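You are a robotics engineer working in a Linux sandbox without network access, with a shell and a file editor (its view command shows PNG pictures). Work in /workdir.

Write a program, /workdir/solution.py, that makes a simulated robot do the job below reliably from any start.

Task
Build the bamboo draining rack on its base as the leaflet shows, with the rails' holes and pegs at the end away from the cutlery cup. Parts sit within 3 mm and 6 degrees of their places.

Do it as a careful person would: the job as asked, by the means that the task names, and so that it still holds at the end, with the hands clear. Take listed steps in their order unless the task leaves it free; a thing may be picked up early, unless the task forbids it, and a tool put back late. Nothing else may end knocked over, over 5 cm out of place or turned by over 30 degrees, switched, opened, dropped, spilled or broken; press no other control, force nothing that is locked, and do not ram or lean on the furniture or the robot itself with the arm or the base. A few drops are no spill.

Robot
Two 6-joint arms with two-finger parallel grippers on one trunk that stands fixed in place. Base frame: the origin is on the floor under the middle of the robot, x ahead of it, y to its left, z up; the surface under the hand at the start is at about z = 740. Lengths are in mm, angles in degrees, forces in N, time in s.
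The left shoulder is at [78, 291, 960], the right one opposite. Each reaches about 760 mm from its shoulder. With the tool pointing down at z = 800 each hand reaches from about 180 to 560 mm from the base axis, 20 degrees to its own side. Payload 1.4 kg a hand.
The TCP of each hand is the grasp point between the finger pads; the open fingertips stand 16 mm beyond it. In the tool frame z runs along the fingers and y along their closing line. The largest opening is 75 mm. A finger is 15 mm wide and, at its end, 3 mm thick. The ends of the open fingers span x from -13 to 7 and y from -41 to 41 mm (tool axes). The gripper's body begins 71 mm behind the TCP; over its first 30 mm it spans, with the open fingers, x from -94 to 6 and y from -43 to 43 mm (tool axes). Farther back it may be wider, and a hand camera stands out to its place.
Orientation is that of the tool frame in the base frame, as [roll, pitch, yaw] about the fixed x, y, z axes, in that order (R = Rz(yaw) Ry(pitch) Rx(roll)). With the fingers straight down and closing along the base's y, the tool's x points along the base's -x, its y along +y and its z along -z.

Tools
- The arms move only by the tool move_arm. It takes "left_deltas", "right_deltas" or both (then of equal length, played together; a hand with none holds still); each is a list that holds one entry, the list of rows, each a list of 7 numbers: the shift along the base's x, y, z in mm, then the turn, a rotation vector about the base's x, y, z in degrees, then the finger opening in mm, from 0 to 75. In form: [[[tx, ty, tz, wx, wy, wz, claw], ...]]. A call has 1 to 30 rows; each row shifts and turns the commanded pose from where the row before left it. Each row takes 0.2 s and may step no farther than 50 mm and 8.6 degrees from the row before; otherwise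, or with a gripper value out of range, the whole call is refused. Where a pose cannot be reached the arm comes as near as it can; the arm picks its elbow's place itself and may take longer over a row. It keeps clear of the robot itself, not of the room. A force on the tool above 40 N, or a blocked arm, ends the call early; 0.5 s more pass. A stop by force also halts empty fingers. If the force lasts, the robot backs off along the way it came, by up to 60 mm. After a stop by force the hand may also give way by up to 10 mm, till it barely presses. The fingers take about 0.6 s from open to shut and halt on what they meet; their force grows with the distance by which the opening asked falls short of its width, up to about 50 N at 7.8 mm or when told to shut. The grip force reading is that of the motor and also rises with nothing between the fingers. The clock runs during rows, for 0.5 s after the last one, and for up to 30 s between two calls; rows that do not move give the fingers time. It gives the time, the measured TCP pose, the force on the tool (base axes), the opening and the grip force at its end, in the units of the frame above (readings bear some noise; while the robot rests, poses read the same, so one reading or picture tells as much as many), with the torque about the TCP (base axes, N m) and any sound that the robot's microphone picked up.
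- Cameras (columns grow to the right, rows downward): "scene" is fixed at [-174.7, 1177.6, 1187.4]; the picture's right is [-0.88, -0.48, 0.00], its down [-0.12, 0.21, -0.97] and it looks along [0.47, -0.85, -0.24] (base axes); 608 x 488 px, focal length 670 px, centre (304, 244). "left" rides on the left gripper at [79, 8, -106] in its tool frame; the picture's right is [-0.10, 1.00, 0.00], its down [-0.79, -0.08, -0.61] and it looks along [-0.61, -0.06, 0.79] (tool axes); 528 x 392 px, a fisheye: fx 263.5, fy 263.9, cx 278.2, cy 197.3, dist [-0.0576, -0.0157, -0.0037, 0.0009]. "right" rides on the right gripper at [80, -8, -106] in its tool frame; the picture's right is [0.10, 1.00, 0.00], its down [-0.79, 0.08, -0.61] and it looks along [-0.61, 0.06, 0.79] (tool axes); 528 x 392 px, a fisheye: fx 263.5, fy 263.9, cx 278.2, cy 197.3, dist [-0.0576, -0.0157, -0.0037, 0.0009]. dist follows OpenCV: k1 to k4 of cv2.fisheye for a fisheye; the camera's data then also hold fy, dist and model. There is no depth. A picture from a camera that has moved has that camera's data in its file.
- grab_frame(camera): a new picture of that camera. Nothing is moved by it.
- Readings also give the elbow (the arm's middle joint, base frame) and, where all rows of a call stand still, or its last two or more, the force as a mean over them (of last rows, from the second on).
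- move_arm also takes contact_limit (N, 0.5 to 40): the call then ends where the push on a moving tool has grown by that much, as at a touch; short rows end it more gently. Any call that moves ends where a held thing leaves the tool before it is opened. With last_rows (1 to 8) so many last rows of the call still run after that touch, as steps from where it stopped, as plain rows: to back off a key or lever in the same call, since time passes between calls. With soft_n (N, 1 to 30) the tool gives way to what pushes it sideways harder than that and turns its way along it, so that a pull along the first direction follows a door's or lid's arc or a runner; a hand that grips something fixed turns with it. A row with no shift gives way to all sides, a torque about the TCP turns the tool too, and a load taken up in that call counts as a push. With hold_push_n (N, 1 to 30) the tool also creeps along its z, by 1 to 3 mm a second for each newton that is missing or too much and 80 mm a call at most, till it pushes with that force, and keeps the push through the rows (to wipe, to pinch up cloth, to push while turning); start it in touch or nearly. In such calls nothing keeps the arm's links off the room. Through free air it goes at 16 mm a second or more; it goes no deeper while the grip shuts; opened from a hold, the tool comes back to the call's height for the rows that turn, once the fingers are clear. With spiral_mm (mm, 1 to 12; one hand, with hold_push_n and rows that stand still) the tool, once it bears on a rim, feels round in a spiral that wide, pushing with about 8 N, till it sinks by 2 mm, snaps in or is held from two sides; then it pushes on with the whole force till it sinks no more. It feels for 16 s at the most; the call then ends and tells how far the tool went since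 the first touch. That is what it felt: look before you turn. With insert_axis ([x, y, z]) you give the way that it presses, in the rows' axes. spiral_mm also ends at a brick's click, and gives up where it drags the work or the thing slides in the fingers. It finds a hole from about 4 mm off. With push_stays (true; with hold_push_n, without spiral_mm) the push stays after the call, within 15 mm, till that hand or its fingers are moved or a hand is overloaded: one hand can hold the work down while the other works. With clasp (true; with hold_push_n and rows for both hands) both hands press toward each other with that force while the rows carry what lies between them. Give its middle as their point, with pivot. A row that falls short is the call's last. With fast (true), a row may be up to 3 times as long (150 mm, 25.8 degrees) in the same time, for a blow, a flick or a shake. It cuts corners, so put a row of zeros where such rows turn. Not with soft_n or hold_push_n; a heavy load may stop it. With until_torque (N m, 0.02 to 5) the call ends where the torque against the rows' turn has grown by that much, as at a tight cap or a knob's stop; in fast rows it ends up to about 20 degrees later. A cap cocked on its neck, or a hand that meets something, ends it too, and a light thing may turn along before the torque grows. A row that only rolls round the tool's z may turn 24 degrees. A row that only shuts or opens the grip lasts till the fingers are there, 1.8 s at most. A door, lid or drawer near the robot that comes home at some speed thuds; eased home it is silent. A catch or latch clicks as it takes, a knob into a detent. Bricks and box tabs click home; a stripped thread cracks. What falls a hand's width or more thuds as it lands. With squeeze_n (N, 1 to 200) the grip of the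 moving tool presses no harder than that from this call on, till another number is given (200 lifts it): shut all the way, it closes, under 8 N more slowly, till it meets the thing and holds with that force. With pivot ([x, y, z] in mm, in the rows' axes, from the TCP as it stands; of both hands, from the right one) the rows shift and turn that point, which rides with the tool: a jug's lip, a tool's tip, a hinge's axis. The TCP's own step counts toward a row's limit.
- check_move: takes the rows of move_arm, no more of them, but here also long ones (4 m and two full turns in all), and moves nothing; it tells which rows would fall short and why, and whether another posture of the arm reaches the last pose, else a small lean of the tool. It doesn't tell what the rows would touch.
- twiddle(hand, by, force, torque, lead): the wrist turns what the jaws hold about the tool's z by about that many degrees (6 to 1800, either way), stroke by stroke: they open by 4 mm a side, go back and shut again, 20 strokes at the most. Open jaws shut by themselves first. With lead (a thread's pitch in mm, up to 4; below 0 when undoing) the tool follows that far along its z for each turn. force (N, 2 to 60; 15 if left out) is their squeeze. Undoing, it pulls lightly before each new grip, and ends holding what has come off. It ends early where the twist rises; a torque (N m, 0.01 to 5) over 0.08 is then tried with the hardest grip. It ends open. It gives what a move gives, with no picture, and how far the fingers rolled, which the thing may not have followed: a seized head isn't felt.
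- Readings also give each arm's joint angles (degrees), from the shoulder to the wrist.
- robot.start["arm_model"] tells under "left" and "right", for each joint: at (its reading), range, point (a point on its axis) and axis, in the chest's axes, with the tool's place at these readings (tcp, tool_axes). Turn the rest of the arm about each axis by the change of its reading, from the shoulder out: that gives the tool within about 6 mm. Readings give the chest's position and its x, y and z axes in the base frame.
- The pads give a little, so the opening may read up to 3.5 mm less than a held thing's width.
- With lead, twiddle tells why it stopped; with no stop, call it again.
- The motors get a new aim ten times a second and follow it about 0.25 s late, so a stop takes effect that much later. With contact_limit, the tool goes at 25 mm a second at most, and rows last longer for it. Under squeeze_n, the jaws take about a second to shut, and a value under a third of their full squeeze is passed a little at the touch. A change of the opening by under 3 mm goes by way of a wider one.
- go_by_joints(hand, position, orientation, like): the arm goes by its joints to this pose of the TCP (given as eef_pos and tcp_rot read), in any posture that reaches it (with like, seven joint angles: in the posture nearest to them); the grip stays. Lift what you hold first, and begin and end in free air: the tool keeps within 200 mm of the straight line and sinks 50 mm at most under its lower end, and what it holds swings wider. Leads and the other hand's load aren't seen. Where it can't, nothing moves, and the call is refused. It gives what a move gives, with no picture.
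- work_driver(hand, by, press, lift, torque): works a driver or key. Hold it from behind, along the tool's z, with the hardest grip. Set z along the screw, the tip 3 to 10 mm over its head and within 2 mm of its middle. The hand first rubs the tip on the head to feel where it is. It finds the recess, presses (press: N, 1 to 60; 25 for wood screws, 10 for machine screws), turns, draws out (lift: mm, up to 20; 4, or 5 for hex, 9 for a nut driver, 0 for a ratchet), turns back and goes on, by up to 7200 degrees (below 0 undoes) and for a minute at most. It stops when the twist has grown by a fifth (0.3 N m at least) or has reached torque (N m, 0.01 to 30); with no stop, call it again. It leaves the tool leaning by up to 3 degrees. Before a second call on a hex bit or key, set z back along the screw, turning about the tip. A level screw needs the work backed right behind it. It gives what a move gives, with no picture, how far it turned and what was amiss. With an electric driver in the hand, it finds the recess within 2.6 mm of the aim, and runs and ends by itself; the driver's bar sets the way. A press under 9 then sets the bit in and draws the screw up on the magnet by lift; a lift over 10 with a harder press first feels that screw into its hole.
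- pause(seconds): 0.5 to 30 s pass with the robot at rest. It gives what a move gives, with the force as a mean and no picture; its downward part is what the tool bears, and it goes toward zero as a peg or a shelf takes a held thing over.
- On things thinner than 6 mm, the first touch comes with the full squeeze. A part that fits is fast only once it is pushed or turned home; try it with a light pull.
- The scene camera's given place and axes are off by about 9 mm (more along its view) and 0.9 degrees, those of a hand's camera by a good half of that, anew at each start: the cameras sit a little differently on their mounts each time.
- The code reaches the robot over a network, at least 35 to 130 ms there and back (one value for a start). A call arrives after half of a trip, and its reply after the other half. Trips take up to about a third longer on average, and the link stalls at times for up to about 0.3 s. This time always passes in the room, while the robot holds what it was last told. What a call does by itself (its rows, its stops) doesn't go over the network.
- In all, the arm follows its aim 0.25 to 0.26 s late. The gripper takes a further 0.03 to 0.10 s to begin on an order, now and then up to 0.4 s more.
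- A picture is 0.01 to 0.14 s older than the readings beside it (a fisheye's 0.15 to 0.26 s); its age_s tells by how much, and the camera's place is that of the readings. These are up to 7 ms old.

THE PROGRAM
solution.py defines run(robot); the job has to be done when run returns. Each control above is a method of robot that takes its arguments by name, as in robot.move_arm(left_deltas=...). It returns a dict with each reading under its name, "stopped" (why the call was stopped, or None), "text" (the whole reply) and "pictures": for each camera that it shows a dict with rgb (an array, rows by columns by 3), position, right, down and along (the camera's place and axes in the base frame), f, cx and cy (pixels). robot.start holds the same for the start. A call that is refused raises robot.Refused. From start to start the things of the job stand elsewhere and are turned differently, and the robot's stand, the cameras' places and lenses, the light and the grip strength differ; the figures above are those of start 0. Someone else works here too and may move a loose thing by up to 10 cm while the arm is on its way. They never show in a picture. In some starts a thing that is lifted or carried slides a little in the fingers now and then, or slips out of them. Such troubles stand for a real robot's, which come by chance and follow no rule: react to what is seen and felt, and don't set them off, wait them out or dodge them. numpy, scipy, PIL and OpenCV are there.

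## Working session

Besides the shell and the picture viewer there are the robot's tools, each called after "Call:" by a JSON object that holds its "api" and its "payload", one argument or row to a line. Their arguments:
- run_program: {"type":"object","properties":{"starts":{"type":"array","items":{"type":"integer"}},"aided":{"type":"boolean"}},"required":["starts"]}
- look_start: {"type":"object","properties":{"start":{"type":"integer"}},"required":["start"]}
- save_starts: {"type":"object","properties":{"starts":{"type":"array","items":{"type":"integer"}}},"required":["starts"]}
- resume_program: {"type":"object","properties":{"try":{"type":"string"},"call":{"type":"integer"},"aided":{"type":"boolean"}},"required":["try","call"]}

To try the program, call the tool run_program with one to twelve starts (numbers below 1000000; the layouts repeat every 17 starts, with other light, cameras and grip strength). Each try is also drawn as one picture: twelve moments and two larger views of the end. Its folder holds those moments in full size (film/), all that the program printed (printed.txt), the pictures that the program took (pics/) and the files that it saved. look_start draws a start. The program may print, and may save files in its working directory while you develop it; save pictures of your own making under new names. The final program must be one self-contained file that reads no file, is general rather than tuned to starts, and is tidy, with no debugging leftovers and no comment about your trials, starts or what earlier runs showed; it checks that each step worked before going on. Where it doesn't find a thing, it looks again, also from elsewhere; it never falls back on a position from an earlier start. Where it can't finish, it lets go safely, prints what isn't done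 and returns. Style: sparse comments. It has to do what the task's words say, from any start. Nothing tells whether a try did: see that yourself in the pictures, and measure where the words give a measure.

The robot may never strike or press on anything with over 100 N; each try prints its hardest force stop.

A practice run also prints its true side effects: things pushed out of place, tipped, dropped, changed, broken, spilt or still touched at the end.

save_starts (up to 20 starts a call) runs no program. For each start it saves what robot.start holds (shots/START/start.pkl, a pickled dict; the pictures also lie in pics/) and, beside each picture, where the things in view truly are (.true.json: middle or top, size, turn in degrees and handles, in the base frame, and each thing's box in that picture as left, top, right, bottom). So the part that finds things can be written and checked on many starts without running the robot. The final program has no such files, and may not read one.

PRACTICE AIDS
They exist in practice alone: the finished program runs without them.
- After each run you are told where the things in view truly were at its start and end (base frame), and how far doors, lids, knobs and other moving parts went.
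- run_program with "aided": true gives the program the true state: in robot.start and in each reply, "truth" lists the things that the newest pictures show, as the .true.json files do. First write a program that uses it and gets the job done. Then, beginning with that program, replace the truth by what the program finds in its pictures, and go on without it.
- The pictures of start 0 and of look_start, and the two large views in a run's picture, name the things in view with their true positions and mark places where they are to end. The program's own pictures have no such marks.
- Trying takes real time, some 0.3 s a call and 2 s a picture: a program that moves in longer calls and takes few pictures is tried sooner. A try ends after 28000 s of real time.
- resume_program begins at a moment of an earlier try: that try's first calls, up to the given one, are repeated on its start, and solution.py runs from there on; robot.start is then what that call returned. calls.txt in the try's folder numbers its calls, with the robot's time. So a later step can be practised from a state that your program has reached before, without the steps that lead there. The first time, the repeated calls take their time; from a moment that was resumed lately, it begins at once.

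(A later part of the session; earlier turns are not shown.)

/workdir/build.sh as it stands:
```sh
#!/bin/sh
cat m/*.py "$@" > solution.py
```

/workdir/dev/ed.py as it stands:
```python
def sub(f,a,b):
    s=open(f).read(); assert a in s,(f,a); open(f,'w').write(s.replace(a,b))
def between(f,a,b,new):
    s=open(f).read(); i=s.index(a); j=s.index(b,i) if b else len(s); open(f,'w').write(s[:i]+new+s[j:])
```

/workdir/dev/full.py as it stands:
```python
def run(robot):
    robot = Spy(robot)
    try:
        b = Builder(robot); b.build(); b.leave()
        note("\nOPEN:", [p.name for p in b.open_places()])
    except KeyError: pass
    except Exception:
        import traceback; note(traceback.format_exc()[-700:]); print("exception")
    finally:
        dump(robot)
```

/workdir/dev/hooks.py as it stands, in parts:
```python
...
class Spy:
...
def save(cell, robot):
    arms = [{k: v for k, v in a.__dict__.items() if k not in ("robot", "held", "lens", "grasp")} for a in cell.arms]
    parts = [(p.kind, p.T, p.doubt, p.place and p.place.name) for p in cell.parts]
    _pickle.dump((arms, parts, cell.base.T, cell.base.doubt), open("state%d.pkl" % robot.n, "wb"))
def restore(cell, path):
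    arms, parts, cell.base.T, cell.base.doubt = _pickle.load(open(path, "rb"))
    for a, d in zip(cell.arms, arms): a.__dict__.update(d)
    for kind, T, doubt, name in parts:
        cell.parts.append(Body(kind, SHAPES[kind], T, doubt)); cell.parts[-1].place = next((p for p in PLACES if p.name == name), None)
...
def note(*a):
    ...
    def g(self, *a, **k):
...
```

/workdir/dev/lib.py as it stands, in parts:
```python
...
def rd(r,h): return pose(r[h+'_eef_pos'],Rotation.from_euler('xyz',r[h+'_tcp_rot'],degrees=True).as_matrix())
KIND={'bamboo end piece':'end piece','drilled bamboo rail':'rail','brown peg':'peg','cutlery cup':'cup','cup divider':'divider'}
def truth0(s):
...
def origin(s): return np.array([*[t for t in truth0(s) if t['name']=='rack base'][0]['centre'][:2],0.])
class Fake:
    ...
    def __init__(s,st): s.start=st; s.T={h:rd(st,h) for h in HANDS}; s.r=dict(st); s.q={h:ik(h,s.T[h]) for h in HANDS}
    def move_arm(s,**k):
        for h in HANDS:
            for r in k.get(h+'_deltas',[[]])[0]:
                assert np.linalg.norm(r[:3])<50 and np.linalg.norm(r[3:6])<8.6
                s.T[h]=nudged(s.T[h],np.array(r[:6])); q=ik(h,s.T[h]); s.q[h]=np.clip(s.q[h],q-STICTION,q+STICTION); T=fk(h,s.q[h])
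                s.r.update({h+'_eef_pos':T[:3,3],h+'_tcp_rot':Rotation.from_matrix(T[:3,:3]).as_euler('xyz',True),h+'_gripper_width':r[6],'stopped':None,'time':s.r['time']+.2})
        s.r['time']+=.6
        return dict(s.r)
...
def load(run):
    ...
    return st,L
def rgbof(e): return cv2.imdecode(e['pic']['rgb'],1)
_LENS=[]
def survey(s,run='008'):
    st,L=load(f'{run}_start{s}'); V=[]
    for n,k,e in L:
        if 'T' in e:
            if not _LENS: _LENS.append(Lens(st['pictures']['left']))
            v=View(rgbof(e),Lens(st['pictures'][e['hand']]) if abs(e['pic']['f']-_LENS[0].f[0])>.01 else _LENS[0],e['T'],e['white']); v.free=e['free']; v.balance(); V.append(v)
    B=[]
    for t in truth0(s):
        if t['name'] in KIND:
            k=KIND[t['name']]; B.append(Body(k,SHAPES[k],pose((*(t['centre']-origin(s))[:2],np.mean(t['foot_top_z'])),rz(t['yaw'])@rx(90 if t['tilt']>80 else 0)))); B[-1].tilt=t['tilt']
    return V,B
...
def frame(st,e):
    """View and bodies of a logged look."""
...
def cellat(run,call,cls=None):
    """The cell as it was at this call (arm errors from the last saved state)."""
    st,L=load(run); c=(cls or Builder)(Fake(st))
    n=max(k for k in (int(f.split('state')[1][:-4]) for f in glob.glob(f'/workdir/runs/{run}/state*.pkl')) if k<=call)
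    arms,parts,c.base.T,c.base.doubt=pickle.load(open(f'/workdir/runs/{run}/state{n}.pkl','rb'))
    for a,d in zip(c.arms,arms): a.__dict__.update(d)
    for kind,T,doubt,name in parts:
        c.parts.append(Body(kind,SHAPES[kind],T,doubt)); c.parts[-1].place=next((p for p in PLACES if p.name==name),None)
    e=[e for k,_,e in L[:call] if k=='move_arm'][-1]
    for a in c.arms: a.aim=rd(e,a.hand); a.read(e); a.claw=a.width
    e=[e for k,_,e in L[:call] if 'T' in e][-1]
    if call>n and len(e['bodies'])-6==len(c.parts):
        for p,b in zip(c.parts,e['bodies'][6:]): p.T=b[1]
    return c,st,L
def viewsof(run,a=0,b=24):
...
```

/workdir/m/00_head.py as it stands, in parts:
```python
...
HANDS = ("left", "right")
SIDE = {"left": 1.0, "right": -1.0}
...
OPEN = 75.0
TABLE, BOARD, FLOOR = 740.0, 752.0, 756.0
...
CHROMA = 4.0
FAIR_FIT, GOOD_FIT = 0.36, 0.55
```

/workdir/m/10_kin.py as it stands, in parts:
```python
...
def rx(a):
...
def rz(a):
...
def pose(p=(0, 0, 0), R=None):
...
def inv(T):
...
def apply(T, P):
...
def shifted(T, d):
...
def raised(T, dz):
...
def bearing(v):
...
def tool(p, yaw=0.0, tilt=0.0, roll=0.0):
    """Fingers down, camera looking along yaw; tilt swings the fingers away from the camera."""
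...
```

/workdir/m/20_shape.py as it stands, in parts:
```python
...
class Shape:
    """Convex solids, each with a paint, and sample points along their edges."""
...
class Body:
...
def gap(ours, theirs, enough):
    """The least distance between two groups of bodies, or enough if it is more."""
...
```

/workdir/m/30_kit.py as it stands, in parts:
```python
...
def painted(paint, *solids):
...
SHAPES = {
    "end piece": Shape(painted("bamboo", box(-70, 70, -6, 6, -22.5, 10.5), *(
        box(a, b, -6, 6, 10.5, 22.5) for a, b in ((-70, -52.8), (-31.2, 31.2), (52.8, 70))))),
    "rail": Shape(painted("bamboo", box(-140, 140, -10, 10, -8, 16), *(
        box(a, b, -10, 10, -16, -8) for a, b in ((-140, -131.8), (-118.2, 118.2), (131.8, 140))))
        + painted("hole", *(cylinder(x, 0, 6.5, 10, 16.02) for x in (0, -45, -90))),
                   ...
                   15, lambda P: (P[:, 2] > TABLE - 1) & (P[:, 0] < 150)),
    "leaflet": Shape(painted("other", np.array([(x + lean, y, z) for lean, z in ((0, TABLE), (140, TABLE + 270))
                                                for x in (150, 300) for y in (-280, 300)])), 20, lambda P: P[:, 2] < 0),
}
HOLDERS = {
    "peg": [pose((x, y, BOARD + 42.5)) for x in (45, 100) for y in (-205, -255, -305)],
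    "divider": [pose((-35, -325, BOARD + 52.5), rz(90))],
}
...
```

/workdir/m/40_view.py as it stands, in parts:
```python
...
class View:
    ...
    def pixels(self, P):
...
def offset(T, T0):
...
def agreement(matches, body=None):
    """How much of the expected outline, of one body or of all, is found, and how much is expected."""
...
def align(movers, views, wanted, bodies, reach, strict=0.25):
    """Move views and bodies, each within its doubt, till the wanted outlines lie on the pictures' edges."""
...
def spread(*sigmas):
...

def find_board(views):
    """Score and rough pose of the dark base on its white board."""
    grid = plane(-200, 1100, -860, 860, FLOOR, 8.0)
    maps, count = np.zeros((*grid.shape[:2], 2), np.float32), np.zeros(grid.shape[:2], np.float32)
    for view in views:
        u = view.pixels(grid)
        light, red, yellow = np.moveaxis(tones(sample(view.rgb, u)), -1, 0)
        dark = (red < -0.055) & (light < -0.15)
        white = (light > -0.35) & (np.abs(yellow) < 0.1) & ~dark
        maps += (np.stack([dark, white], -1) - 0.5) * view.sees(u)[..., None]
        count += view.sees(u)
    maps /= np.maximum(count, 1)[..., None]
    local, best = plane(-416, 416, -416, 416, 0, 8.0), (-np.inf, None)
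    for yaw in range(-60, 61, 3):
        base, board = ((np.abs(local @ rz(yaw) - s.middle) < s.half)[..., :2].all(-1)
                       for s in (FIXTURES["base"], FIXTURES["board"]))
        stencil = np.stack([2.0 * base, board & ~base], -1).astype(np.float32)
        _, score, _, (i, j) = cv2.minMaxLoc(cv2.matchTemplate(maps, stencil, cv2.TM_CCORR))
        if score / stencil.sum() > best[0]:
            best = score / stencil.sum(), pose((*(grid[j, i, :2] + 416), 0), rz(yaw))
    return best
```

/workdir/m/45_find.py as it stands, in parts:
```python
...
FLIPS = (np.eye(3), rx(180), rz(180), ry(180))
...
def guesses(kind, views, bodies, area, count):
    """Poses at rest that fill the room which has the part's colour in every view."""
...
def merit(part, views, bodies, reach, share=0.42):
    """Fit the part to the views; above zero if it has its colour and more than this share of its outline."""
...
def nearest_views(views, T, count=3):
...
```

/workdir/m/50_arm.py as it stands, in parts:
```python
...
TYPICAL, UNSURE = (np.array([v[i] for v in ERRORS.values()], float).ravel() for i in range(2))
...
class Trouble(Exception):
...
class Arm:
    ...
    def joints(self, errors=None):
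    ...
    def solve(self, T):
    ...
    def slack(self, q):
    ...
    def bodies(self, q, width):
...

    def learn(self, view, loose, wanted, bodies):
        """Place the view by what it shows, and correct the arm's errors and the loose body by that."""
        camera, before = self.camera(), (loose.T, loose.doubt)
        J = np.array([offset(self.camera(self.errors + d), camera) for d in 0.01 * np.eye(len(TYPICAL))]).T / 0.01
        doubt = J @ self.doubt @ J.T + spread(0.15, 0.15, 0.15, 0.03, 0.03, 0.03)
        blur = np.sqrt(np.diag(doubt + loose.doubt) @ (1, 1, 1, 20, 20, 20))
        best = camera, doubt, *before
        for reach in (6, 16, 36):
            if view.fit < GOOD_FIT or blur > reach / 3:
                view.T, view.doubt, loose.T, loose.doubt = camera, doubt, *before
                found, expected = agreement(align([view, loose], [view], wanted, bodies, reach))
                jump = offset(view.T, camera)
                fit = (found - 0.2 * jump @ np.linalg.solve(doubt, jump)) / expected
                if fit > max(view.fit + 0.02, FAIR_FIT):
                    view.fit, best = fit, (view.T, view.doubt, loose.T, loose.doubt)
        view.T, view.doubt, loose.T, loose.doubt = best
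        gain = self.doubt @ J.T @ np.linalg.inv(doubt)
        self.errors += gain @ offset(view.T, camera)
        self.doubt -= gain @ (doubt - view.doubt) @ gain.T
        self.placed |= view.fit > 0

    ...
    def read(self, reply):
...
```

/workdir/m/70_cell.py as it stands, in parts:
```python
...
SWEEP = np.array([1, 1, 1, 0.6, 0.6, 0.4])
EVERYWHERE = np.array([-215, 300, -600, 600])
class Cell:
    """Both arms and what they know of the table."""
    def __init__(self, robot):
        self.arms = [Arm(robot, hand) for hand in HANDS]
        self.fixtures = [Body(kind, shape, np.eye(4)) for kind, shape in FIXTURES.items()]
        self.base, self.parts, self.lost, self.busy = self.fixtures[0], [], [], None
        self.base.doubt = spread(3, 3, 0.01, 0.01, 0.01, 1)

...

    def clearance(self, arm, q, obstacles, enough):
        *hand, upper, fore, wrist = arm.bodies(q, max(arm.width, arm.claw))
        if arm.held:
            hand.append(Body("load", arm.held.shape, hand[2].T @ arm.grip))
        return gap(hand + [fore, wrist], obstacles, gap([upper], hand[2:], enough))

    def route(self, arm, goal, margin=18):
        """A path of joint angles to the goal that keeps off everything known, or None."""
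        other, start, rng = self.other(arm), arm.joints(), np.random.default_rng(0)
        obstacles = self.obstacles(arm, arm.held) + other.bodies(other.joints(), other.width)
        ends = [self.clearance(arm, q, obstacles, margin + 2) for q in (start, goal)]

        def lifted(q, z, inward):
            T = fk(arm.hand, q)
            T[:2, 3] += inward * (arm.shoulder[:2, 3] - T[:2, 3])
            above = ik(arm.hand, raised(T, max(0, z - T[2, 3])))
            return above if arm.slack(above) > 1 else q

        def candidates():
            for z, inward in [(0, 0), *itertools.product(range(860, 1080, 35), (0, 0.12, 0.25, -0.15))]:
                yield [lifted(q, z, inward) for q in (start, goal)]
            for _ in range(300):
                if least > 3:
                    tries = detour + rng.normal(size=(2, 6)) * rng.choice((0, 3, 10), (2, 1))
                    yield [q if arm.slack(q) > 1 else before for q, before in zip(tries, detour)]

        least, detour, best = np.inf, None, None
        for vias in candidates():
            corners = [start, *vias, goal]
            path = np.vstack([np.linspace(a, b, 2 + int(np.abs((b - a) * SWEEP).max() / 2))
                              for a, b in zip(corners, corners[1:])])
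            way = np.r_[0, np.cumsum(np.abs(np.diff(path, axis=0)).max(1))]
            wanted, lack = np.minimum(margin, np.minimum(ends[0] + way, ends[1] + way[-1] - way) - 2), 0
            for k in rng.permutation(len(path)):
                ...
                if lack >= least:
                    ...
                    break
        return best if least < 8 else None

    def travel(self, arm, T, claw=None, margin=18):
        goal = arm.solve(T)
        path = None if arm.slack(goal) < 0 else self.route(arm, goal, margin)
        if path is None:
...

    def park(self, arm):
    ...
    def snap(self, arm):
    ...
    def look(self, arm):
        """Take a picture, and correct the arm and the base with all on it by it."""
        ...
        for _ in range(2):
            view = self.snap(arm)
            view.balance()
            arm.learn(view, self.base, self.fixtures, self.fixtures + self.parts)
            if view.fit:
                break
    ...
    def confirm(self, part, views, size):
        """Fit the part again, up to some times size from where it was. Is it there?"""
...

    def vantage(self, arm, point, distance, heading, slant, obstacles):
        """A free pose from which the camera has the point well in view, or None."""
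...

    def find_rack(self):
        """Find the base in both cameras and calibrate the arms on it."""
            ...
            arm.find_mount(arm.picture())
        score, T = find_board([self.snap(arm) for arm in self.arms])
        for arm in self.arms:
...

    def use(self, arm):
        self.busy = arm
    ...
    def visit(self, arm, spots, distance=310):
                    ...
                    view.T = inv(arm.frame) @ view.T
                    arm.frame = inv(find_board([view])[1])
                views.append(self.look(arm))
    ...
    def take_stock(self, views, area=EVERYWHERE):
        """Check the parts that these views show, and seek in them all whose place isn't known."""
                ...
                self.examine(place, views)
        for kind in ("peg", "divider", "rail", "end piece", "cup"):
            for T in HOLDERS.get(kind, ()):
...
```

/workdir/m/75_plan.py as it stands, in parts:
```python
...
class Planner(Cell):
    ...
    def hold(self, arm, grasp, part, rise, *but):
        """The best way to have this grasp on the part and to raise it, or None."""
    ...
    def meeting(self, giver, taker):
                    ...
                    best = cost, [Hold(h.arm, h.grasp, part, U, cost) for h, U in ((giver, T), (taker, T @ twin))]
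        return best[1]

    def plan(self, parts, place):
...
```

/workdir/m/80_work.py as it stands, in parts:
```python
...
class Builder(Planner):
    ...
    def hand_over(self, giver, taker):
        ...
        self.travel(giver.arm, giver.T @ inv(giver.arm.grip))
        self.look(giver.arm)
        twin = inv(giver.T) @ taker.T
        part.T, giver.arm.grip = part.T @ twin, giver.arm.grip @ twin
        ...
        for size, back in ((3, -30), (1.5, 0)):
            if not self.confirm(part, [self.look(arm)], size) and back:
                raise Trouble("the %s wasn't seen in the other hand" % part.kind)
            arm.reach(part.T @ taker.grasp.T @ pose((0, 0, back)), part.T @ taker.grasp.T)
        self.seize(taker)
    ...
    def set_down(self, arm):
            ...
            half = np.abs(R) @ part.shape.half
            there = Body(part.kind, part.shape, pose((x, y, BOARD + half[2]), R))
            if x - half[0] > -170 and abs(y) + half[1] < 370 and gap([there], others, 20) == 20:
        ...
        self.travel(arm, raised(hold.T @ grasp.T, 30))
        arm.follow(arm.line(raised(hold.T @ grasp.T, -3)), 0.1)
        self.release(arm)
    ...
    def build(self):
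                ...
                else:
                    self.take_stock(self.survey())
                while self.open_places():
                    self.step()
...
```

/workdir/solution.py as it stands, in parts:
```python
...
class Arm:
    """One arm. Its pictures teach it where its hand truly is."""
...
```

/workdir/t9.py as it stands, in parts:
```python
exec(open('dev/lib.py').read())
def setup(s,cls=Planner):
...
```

View /workdir/v/a.png

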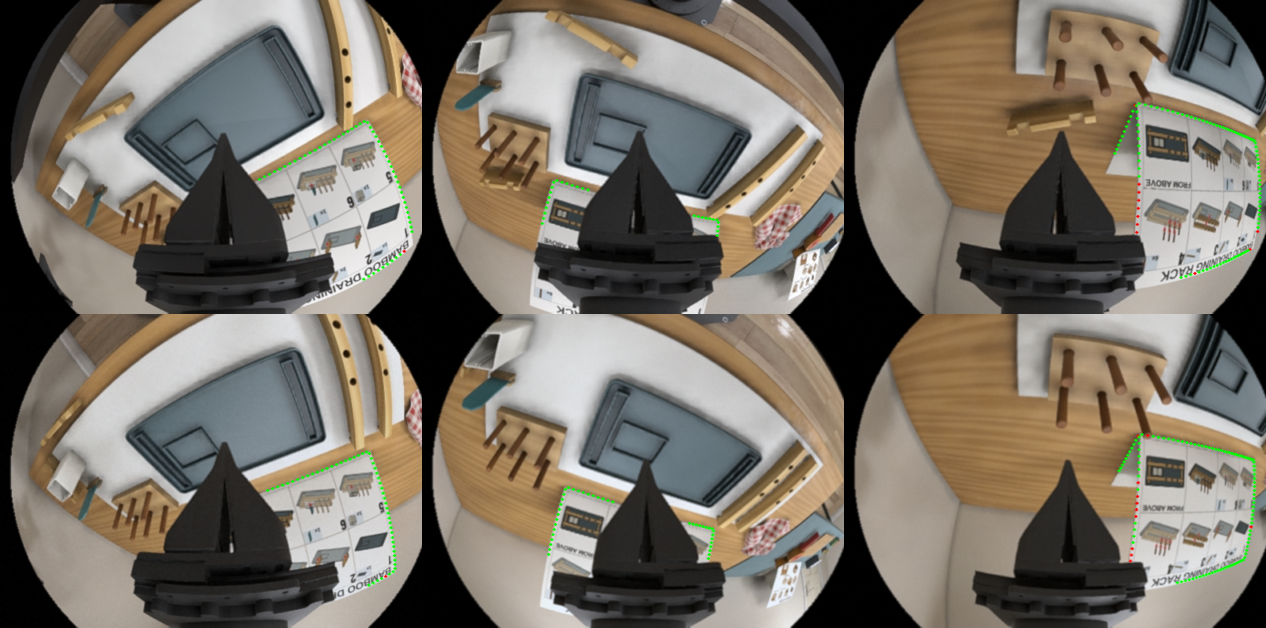

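```bash
cd /workdir && cat > e.py <<'E'
exec(open('dev/ed.py').read())
between('m/30_kit.py','    "leaflet": Shape','HOLDERS','''    "leaflet": Shape(painted("other", np.array([(x + lean, y, z) for lean, z in ((0, TABLE), (140, TABLE + 270))
                                                for x in (150, 300) for y in (-280, 300)])), 20),
}
LEAFLET = Shape(painted("board", np.array([(x, y, TABLE + z) for x, z in ((-96, 0), (38, 265), (96, 0))
                                           for y in (-210, 210)])), 12, lambda P: P[:, 0] < 39)
''')
f='m/70_cell.py'
sub(f,'''        self.base, self.parts, self.lost, self.busy = self.fixtures[0], [], [], None
''','''        *self.marks, self.leaflet = self.fixtures
        self.base, self.parts, self.lost, self.busy = self.marks[0], [], [], self.arms[0]
''')
between(f,'    def clearance','        def lifted','''    def clearance(self, arm, q, obstacles, enough):
        *hand, upper, fore, wrist = arm.bodies(q, max(arm.width, arm.claw))
        if arm.held:
            hand.append(Body("load", arm.held.shape, hand[2].T @ arm.grip))
        return gap(hand + [fore, wrist], obstacles, gap([upper], hand[2:], enough))

    def route(self, arm, goal):
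        """A path of joint angles to the goal that keeps off everything known, or None."""
        other, start, rng = self.other(arm), arm.joints(), np.random.default_rng(0)
        theirs = other.bodies(other.joints(), other.width)
        obstacles = self.obstacles(arm, arm.held) + theirs

        def room(q):
            return np.array([self.clearance(arm, q, obstacles, MARGINS[0] + 2),
                             gap(arm.bodies(q, arm.width), theirs, MARGINS[1] + 2)])

''')
between(f,'        least, detour, best =','            else:\n                least','''        least, detour, best, ends = np.inf, None, None, (room(start), room(goal))
        for vias in candidates():
            corners = [start, *vias, goal]
            path = np.vstack([np.linspace(a, b, 2 + int(np.abs((b - a) * SWEEP).max() / 2))
                              for a, b in zip(corners, corners[1:])])
            way = np.r_[0, np.cumsum(np.abs(np.diff(path, axis=0)).max(1))][:, None]
            wanted, lack = np.minimum(MARGINS, np.minimum(ends[0] + way, ends[1] + way[-1] - way) - 2), 0
            for k in rng.permutation(len(path)):
                lack = max(lack, *(wanted[k] - room(path[k])))
                if lack >= least:
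                    break
''')
sub(f,'claw=None, margin=18)','claw=None)')
sub(f,'self.route(arm, goal, margin)','self.route(arm, goal)')
sub(f,'SWEEP =','MARGINS = np.array([18, 46])\nSWEEP =')
between(f,'    def vantage','    def find_rack','''    def vantage(self, arm, point, distance, heading, slant, shunned=()):
        """A free pose from which the camera has the point well in view, or None."""
        for yaw, tilt, more in sorted(itertools.product((0, -20, 20, -45, 45, -80, 80), range(-20, 61, 10), (0, 60)),
                                      key=lambda a: abs(a[0]) + abs(a[1] - slant) + a[2] / 2):
            back = (distance + more) * np.array([0.31, 0, -0.95]) + (-80, 0, 106)
            T = tool(point, heading + yaw, tilt) @ pose(back)
            q = arm.solve(T)
            if (arm.slack(q) > 4 and self.clearance(arm, q, self.obstacles(arm, arm.held), 30) >= 30
                    and gap(arm.bodies(q, 0), shunned, MARGINS[1]) >= MARGINS[1]):
                return T
        return None

    def post_watch(self, arm):
        """Set the other hand to look at this one's part from the side. Which arms see it then?"""
        other, tcp = self.other(arm), arm.tcp()
        across = tcp[:2, 1] * np.sign(tcp[:2, 1] @ (1, SIDE[arm.hand]))
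        postures = [q for q in (arm.solve(raised(tcp, z)) for z in (-60, 0, 30)) if q is not None]
        shunned = [body for q in postures for body in arm.bodies(q, OPEN)]
        T = self.vantage(other, (tcp @ arm.grip)[:3, 3], 280, bearing(across), 30, shunned)
        try:
            if T is not None:
                self.travel(other, T, 0)
                return [arm, other]
        except Trouble:
            self.park(other)
        return [arm]

''')
sub(f,'score, T = find_board([self.snap(arm) for arm in self.arms])','T = find_board([self.snap(arm) for arm in self.arms])')
sub(f,'find_board([view])[1]','find_board([view])')
sub('m/40_view.py','''    return best
''','''    return best[1]
''')
sub('m/40_view.py','"""Score and rough pose','"""The rough pose')
sub(f,'''    def use(self''','''    def find_leaflet(self, views):
        """Narrow the room that is kept free for the leaflet down to where it stands."""
        best = GOOD_FIT
        for y in range(-75, 100, 30):
            body = Body("leaflet", LEAFLET, pose((270, y, 0)), spread(20, 20, 0.1, 0.1, 0.1, 6))
            found, expected = agreement(align([body], views, [body], self.marks + [body], 24))
            if found > best * expected:
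                best, self.leaflet.shape, self.leaflet.T = found / expected, LEAFLET, shifted(body.T, (-6, 0, 0))

    def use(self''')
sub(f,'self.base, self.fixtures, self.fixtures + self.parts)','self.base, self.marks, self.fixtures + self.parts)')
f='m/80_work.py'
sub(f,'''            if not self.confirm(part, [self.look(arm)], size) and back:
                raise Trouble("the %s wasn't seen in the other hand" % part.kind)
''','''            self.confirm(part, [self.look(arm), view], size)
''')
sub(f,'        self.look(giver.arm)\n','        view = self.look(giver.arm)\n')
sub(f,'BOARD + half[2]), R))','BOARD + half[2] + 4), R))')
sub(f,'raised(hold.T @ grasp.T, -3)','raised(hold.T @ grasp.T, -6)')
sub(f,'''                    self.take_stock(self.survey())
''','''                    views = self.survey()
                    self.find_leaflet(views)
                    self.take_stock(views)
''')
sub('t9.py',"    return c\n","""        if 'leaflet' in t['name']: c.leaflet.shape,c.leaflet.T=LEAFLET,pose((*(t['centre']-origin(s))[:2],0),rz(t['yaw']+90))
    return c
""")
sub('dev/hooks.py','cell.base.doubt), open','cell.base.doubt, cell.leaflet.T), open')
sub('dev/hooks.py','cell.base.doubt = _pickle.load(open(path, "rb"))','cell.base.doubt, cell.leaflet.T = _pickle.load(open(path, "rb")); cell.leaflet.shape = LEAFLET')
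sub('dev/lib.py',"c.base.doubt=pickle.load(open(f'/workdir/runs/{run}/state{n}.pkl','rb'))","c.base.doubt,*lf=pickle.load(open(f'/workdir/runs/{run}/state{n}.pkl','rb'))\n    if lf: c.leaflet.T,c.leaflet.shape=lf[0],LEAFLET")
E
python e.py;  (python t9.py 2 4 6 7 10 11 1 3 > /tmp/a.txt 2>&1 &  python t9.py 13 14 15 16 5 0 8 9 12 > /tmp/b.txt 2>&1; wait); cat /tmp/a.txt /tmp/b.txt | sed -E 's/ w(0.9|1.0|0.8)//g; s/ p12 (ll|rr)[0-5];/./g' | cut -c1-330
```

```text
== 2  e12 ll5; e62 rr7 w0.6; r20 ll0; r20 ll1;...... c2 rr6; d3 rr3; t 13
== 4  e12 ll0; e12 ll1; r20 ll0 w0.6; r20 ll1;...... c52 ll7; d3 ll5; t 11
== 6  e12 rr1; e62 rr10; r20 ll1; r20 llrrll15;...... c52 rr4 w0.6; d3 rr3; t 31
== 7  e12 ll2; e45 rrll9; r20 ll0 w0.1; r20 ll0 w0.6;...... c2 rr7; d3 rr3; t 18
== 10  e12 ll1; e17 rrll14; r20 ll0 w0.6; r20 ll1 w0.6;...... c2 rr7; d3 rr4; t 16
== 11  e12 ll0; e12 rr0; r20 ll0 w0.6; r20 ll0 w0.6;...... c52 rr5; d3 rr3; t 22
== 1  e12 ll1; e12 rr1; r20 ll0; r20 ll1 w0.6;...... c52 rr4 w0.6; d3 rr3; t 16
== 3  e12 rr1; e45 rrll4; r20 ll0 w0.6; r20 ll2;...... c52 rr5; d3 rr3; t 19
== 13  e12 ll1; e62 rr9; r20 ll0; r20 ll6;...... c52 rr4 w0.6; d3 rr3; t 17
== 14  e12 ll1; e62 ll7; r20 ll0 w0.6; r20 ll0 w0.6;...... c52 rr6 w0.1; d3 rr3; t 16
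== 15  e12 rr1; e12 ll4; r20 ll0 w0.6; r20 ll0 w0.6;...... c52 rr5; d3 rr3; t 16
== 16  e12 rr0; e12 ll4; r20 ll0; r20 ll1;...... c2 rr6; d3 rr3; t 12
== 5  e62 rr7; e62 ll9 w0.6; r20 ll0 w0.6; r20 ll1;...... c52 rr5 w0.1; d3 rr3; t 19
== 0  e12 ll4; e62 rr12; r20 ll0 w0.6; r20 ll0 w0.6;.. p12 ll6; p12 ll7;.. c2 rr8; d3 rr6; t 17
== 8  e12 ll2; e12 rr14; r20 ll0 w0.6; r20 ll1;. p12 ll6;.... c2 rr7; d3 rr4; t 15
== 9  e12 rr1; e17 rrll15; r20 ll1; r20 ll2;. p12 ll6;.... c2 rr7; d3 rr4; t 16
== 12  e62 ll12; e17 rr14 w0.6; r20 ll0; r20 ll1;...... c2 rr6; d3 rr3; t 19
```

```bash
cd /workdir && cat > t24.py <<'E'
# first survey of logged runs -> take_stock against truth
exec(open('dev/lib.py').read())
for run in sys.argv[1:]:
    run=run.replace('_','_start'); V=viewsof(run); s=int(run.split('start')[1]); st,L=load(run); c=Cell(Fake(st)); t0=time.time()
    c.find_leaflet(V); c.take_stock(V); out=[]
    for t in truth0(s):
        if t['name'] not in KIND: continue
        k=KIND[t['name']]; T=pose((*(t['centre']-origin(s))[:2],np.mean(t['foot_top_z'])),rz(t['yaw'])@rx(90 if t['tilt']>80 else 0))
        e=min((offset(p.T,T@pose(R=f))*(1,1,1,1,1,k!='peg') for p in c.parts if p.kind==k for f in FLIPS[:1 if k=='rail' else 4]),key=np.linalg.norm,default=np.full(6,99))
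        if np.abs(e).max()>2.2:
            b=Body(k,SHAPES[k],T,spread(2,2,2,2,2,2)); rest=[p for p in c.fixtures+c.parts if np.linalg.norm(p.T[:3,3]-T[:3,3])>15]
            m=merit(b,nearest_views(V,T),rest+[b],6); G=guesses(k,V,rest,EVERYWHERE,3)
            out.append('%s t%d err %s true-merit %.0f %s guess %s'%(k,t['tilt'],e.round(1),m,np.round(b.fit,2),[int(np.linalg.norm(g[:3,3]-T[:3,3])) for g in G]))
    print(run,round(time.time()-t0),out)
E
(python t24.py 014_53 014_64 014_55 014_57 014_58 013_0 013_29 > /tmp/a.txt 2>&1 & python t24.py 014_61 014_62 014_65 014_66 014_67 013_39 013_42 > /tmp/b.txt 2>&1; wait); cat /tmp/a.txt /tmp/b.txt
```

```text
014_start53 17 ['end piece t0 err [-94.7 156.4  -0.1  -0.    0.1 -84. ] true-merit 30 [  0.67 128.65   0.81] guess [2, 24, 12, 16, 29, 20]']
014_start64 16 []
014_start55 14 []
014_start57 15 []
014_start58 14 []
013_start0 16 []
013_start29 15 []
014_start61 19 ['rail t5 err [ 0.5  0.9  1.2 -4.6 -0.4 -0.4] true-merit 130 [  0.77 380.69   0.74] guess [17, 5, 30, 7, 10, 20]']
014_start62 16 ['rail t5 err [-0.6  0.4  1.4 -4.9  0.4  0.2] true-merit 104 [  0.71 368.96   0.94] guess [3, 17, 17, 11, 15, 15]']
014_start65 15 []
014_start66 14 []
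014_start67 14 []
013_start39 15 []
013_start42 16 ['end piece t7 err [ 0.9 -1.  -0.2 -0.4  6.9  0.3] true-merit 55 [  0.71 197.41   0.7 ] guess [12, 8, 24, 23, 16, 20]']
```

```bash
cd /workdir && cat > e.py <<'E'
exec(open('dev/ed.py').read())
sub('m/70_cell.py','"end piece", "cup"):','"end piece", "cup") * 2:')
f='m/40_view.py'
sub(f,'''def find_board(views):
    """The rough pose of the dark base on its white board."""''','''def find_base(views, frame):
    """The rough pose of the dark base on its white board, in the robot's frame."""''')
sub(f,'''        u = view.pixels(grid)
        light, red, yellow = np''','''        u = view.pixels(apply(frame, grid))
        light, red, yellow = np''')
f='m/70_cell.py'
sub(f,'find_board([self.snap(arm) for arm in self.arms])','find_base([self.snap(arm) for arm in self.arms], np.eye(4))')
sub(f,'''                    view = self.snap(arm)
                    view.T = inv(arm.frame) @ view.T
                    arm.frame = inv(find_board([view]))
''','''                    arm.frame = inv(find_base([self.snap(arm)], arm.frame))
''')
between('m/50_arm.py','    def learn','        gain = self.doubt','''    def learn(self, view, base, wanted, bodies):
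        """Place the view by what it shows, and correct the arm's errors and the loose base by that."""
        camera, stayed = self.camera(), (base.T, base.doubt)
        J = np.array([offset(self.camera(self.errors + d), camera) for d in 0.01 * np.eye(len(TYPICAL))]).T / 0.01
        doubt = J @ self.doubt @ J.T + spread(0.15, 0.15, 0.15, 0.03, 0.03, 0.03)
        blur = np.sqrt(np.diag(doubt + base.doubt) @ (1, 1, 1, 20, 20, 20))

        def cases():
            for reach in (6, 16, 36):
                if view.fit < GOOD_FIT or blur > reach / 3:
                    yield reach, 0.02, stayed
            if view.fit < GOOD_FIT and self.placed:
                yield 24, 0.12, (self.frame @ find_base([view], self.frame), spread(8, 8, 0.01, 0.01, 0.01, 3))

        best = camera, doubt, *stayed
        for reach, lead, (base.T, base.doubt) in cases():
            view.T, view.doubt = camera, doubt
            found, expected = agreement(align([view, base], [view], wanted, bodies, reach))
            jump = offset(view.T, camera)
            fit = (found - 0.2 * jump @ np.linalg.solve(doubt, jump)) / expected
            if fit > max(view.fit, FAIR_FIT) + lead:
                view.fit, best = fit, (view.T, view.doubt, base.T, base.doubt)
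            view.T = camera
        view.T, view.doubt, base.T, base.doubt = best
''')
sub('m/00_head.py','= 0.36, 0.55','= 0.34, 0.55')
E
python e.py; cat > t25.py <<'E'
exec(open('dev/lib.py').read())
import copy
for run in sys.argv[1:]:
    run=run.replace('_','_start')
    for call in (8,10,16,18,33,34):
        c0,st,L=cellat(run,max(call,24),Cell); call=min(i+1 for i,(n,k,e) in enumerate(L) if 'T' in e and i+1>=call); e=L[call-1][2]; out=[]
        for d in ((0,0,0),(50,0,0),(0,45,0),(20,-15,5),(70,60,-15)):
            c=copy.deepcopy(c0); arm=c.arms[HANDS.index(e['hand'])]
            m=[x for n,k,x in L[:call] if n=='move_arm'][-1]
            for a in c.arms: a.aim=rd(m,a.hand); a.read(m)
            arm.robot.grab_frame=lambda camera:{'pictures':{camera:{'rgb':rgbof(e)}}}
            c.base.T=pose((d[0],d[1],0),rz(d[2])); v=c.look(arm)
            out.append('%.2f b%.0f c%.0f'%(v.fit,np.linalg.norm(offset(c.base.T,np.eye(4))),np.linalg.norm(offset(v.T,e['T']))))
        print(run[-2:],call,' | '.join(out))
E
python t25.py 014_57 014_62
```

```text
57 8 0.68 b0 c1 | 0.69 b0 c1 | 0.69 b0 c1 | 0.69 b0 c1 | 0.69 b0 c1
57 10 0.68 b0 c2 | 0.68 b0 c1 | 0.68 b0 c1 | 0.68 b0 c1 | 0.68 b0 c1
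57 16 0.67 b0 c0 | 0.67 b1 c0 | 0.67 b1 c0 | 0.67 b1 c0 | 0.67 b1 c0
57 18 0.70 b0 c1 | 0.70 b1 c1 | 0.70 b1 c1 | 0.70 b1 c1 | 0.70 b1 c1
57 34 0.58 b0 c1 | 0.58 b0 c1 | 0.58 b0 c1 | 0.58 b0 c1 | 0.58 b0 c1
57 34 0.68 b0 c1 | 0.69 b0 c1 | 0.69 b0 c1 | 0.69 b0 c1 | 0.69 b0 c1
62 8 0.73 b0 c0 | 0.73 b1 c0 | 0.73 b1 c0 | 0.73 b1 c0 | 0.73 b1 c0
62 10 0.66 b0 c0 | 0.65 b0 c0 | 0.65 b0 c0 | 0.65 b0 c0 | 0.65 b0 c0
62 16 0.68 b0 c0 | 0.69 b0 c0 | 0.69 b0 c0 | 0.69 b0 c0 | 0.69 b0 c0
62 18 0.74 b0 c1 | 0.73 b1 c1 | 0.73 b1 c1 | 0.73 b1 c1 | 0.73 b1 c1
62 33 0.72 b0 c1 | 0.72 b0 c1 | 0.72 b0 c1 | 0.72 b0 c1 | 0.72 b0 c1
62 34 0.75 b0 c0 | 0.75 b0 c0 | 0.75 b0 c0 | 0.75 b0 c0 | 0.75 b0 c0
```

```bash
cd /workdir && cat > dev/inject.py <<'E'
MAXT = 7
def _start_no():
    import re
    m = re.search(r"start(\d+)", _os.getcwd())
    return int(m.group(1)) if m else None
_rng = np.random.default_rng(_start_no())
_SETS = (["end piece", "rail"], ["peg"], ["cup", "divider"], ["rail", "peg"])
_TODO = {k: [int(_rng.integers(0, {"peg": 6, "rail": 2, "end piece": 2}.get(k, 1))), int(_rng.integers(7, 30))]
         for k in _SETS[(_start_no() if _start_no() is not None else int(_rng.integers(99))) % len(_SETS)]}
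note(_start_no(), _TODO)
_play2, _cur = Arm.play, {}
def _injplay(self, path, claw=None, rest=0):
    job = self.held and _TODO.get(self.held.kind)
    if job and self.claw == 0 and len(path) > 2:
        if _cur.get("part") is not self.held: _cur["part"] = self.held; job[0] -= 1
        if job[0] < 0:
            if job[1] < len(path):
                del _TODO[self.held.kind]
                _play2(self, path[:job[1] + 1]); note("DROP", self.held.kind, (self.tcp() @ self.grip)[:3, 3].round())
                self.robot.move_arm(**{self.hand + "_deltas": [[[0] * 6 + [min(75, self.width + 9)]] * 3]})
                return _play2(self, [], 0, 3)
            job[1] -= len(path)
    return _play2(self, path, claw, rest)
Arm.play = _injplay
E
./build.sh dev/hooks.py dev/inject.py dev/full.py && python -c "import ast;ast.parse(open('solution.py').read())"
```

```text
(no output)
```

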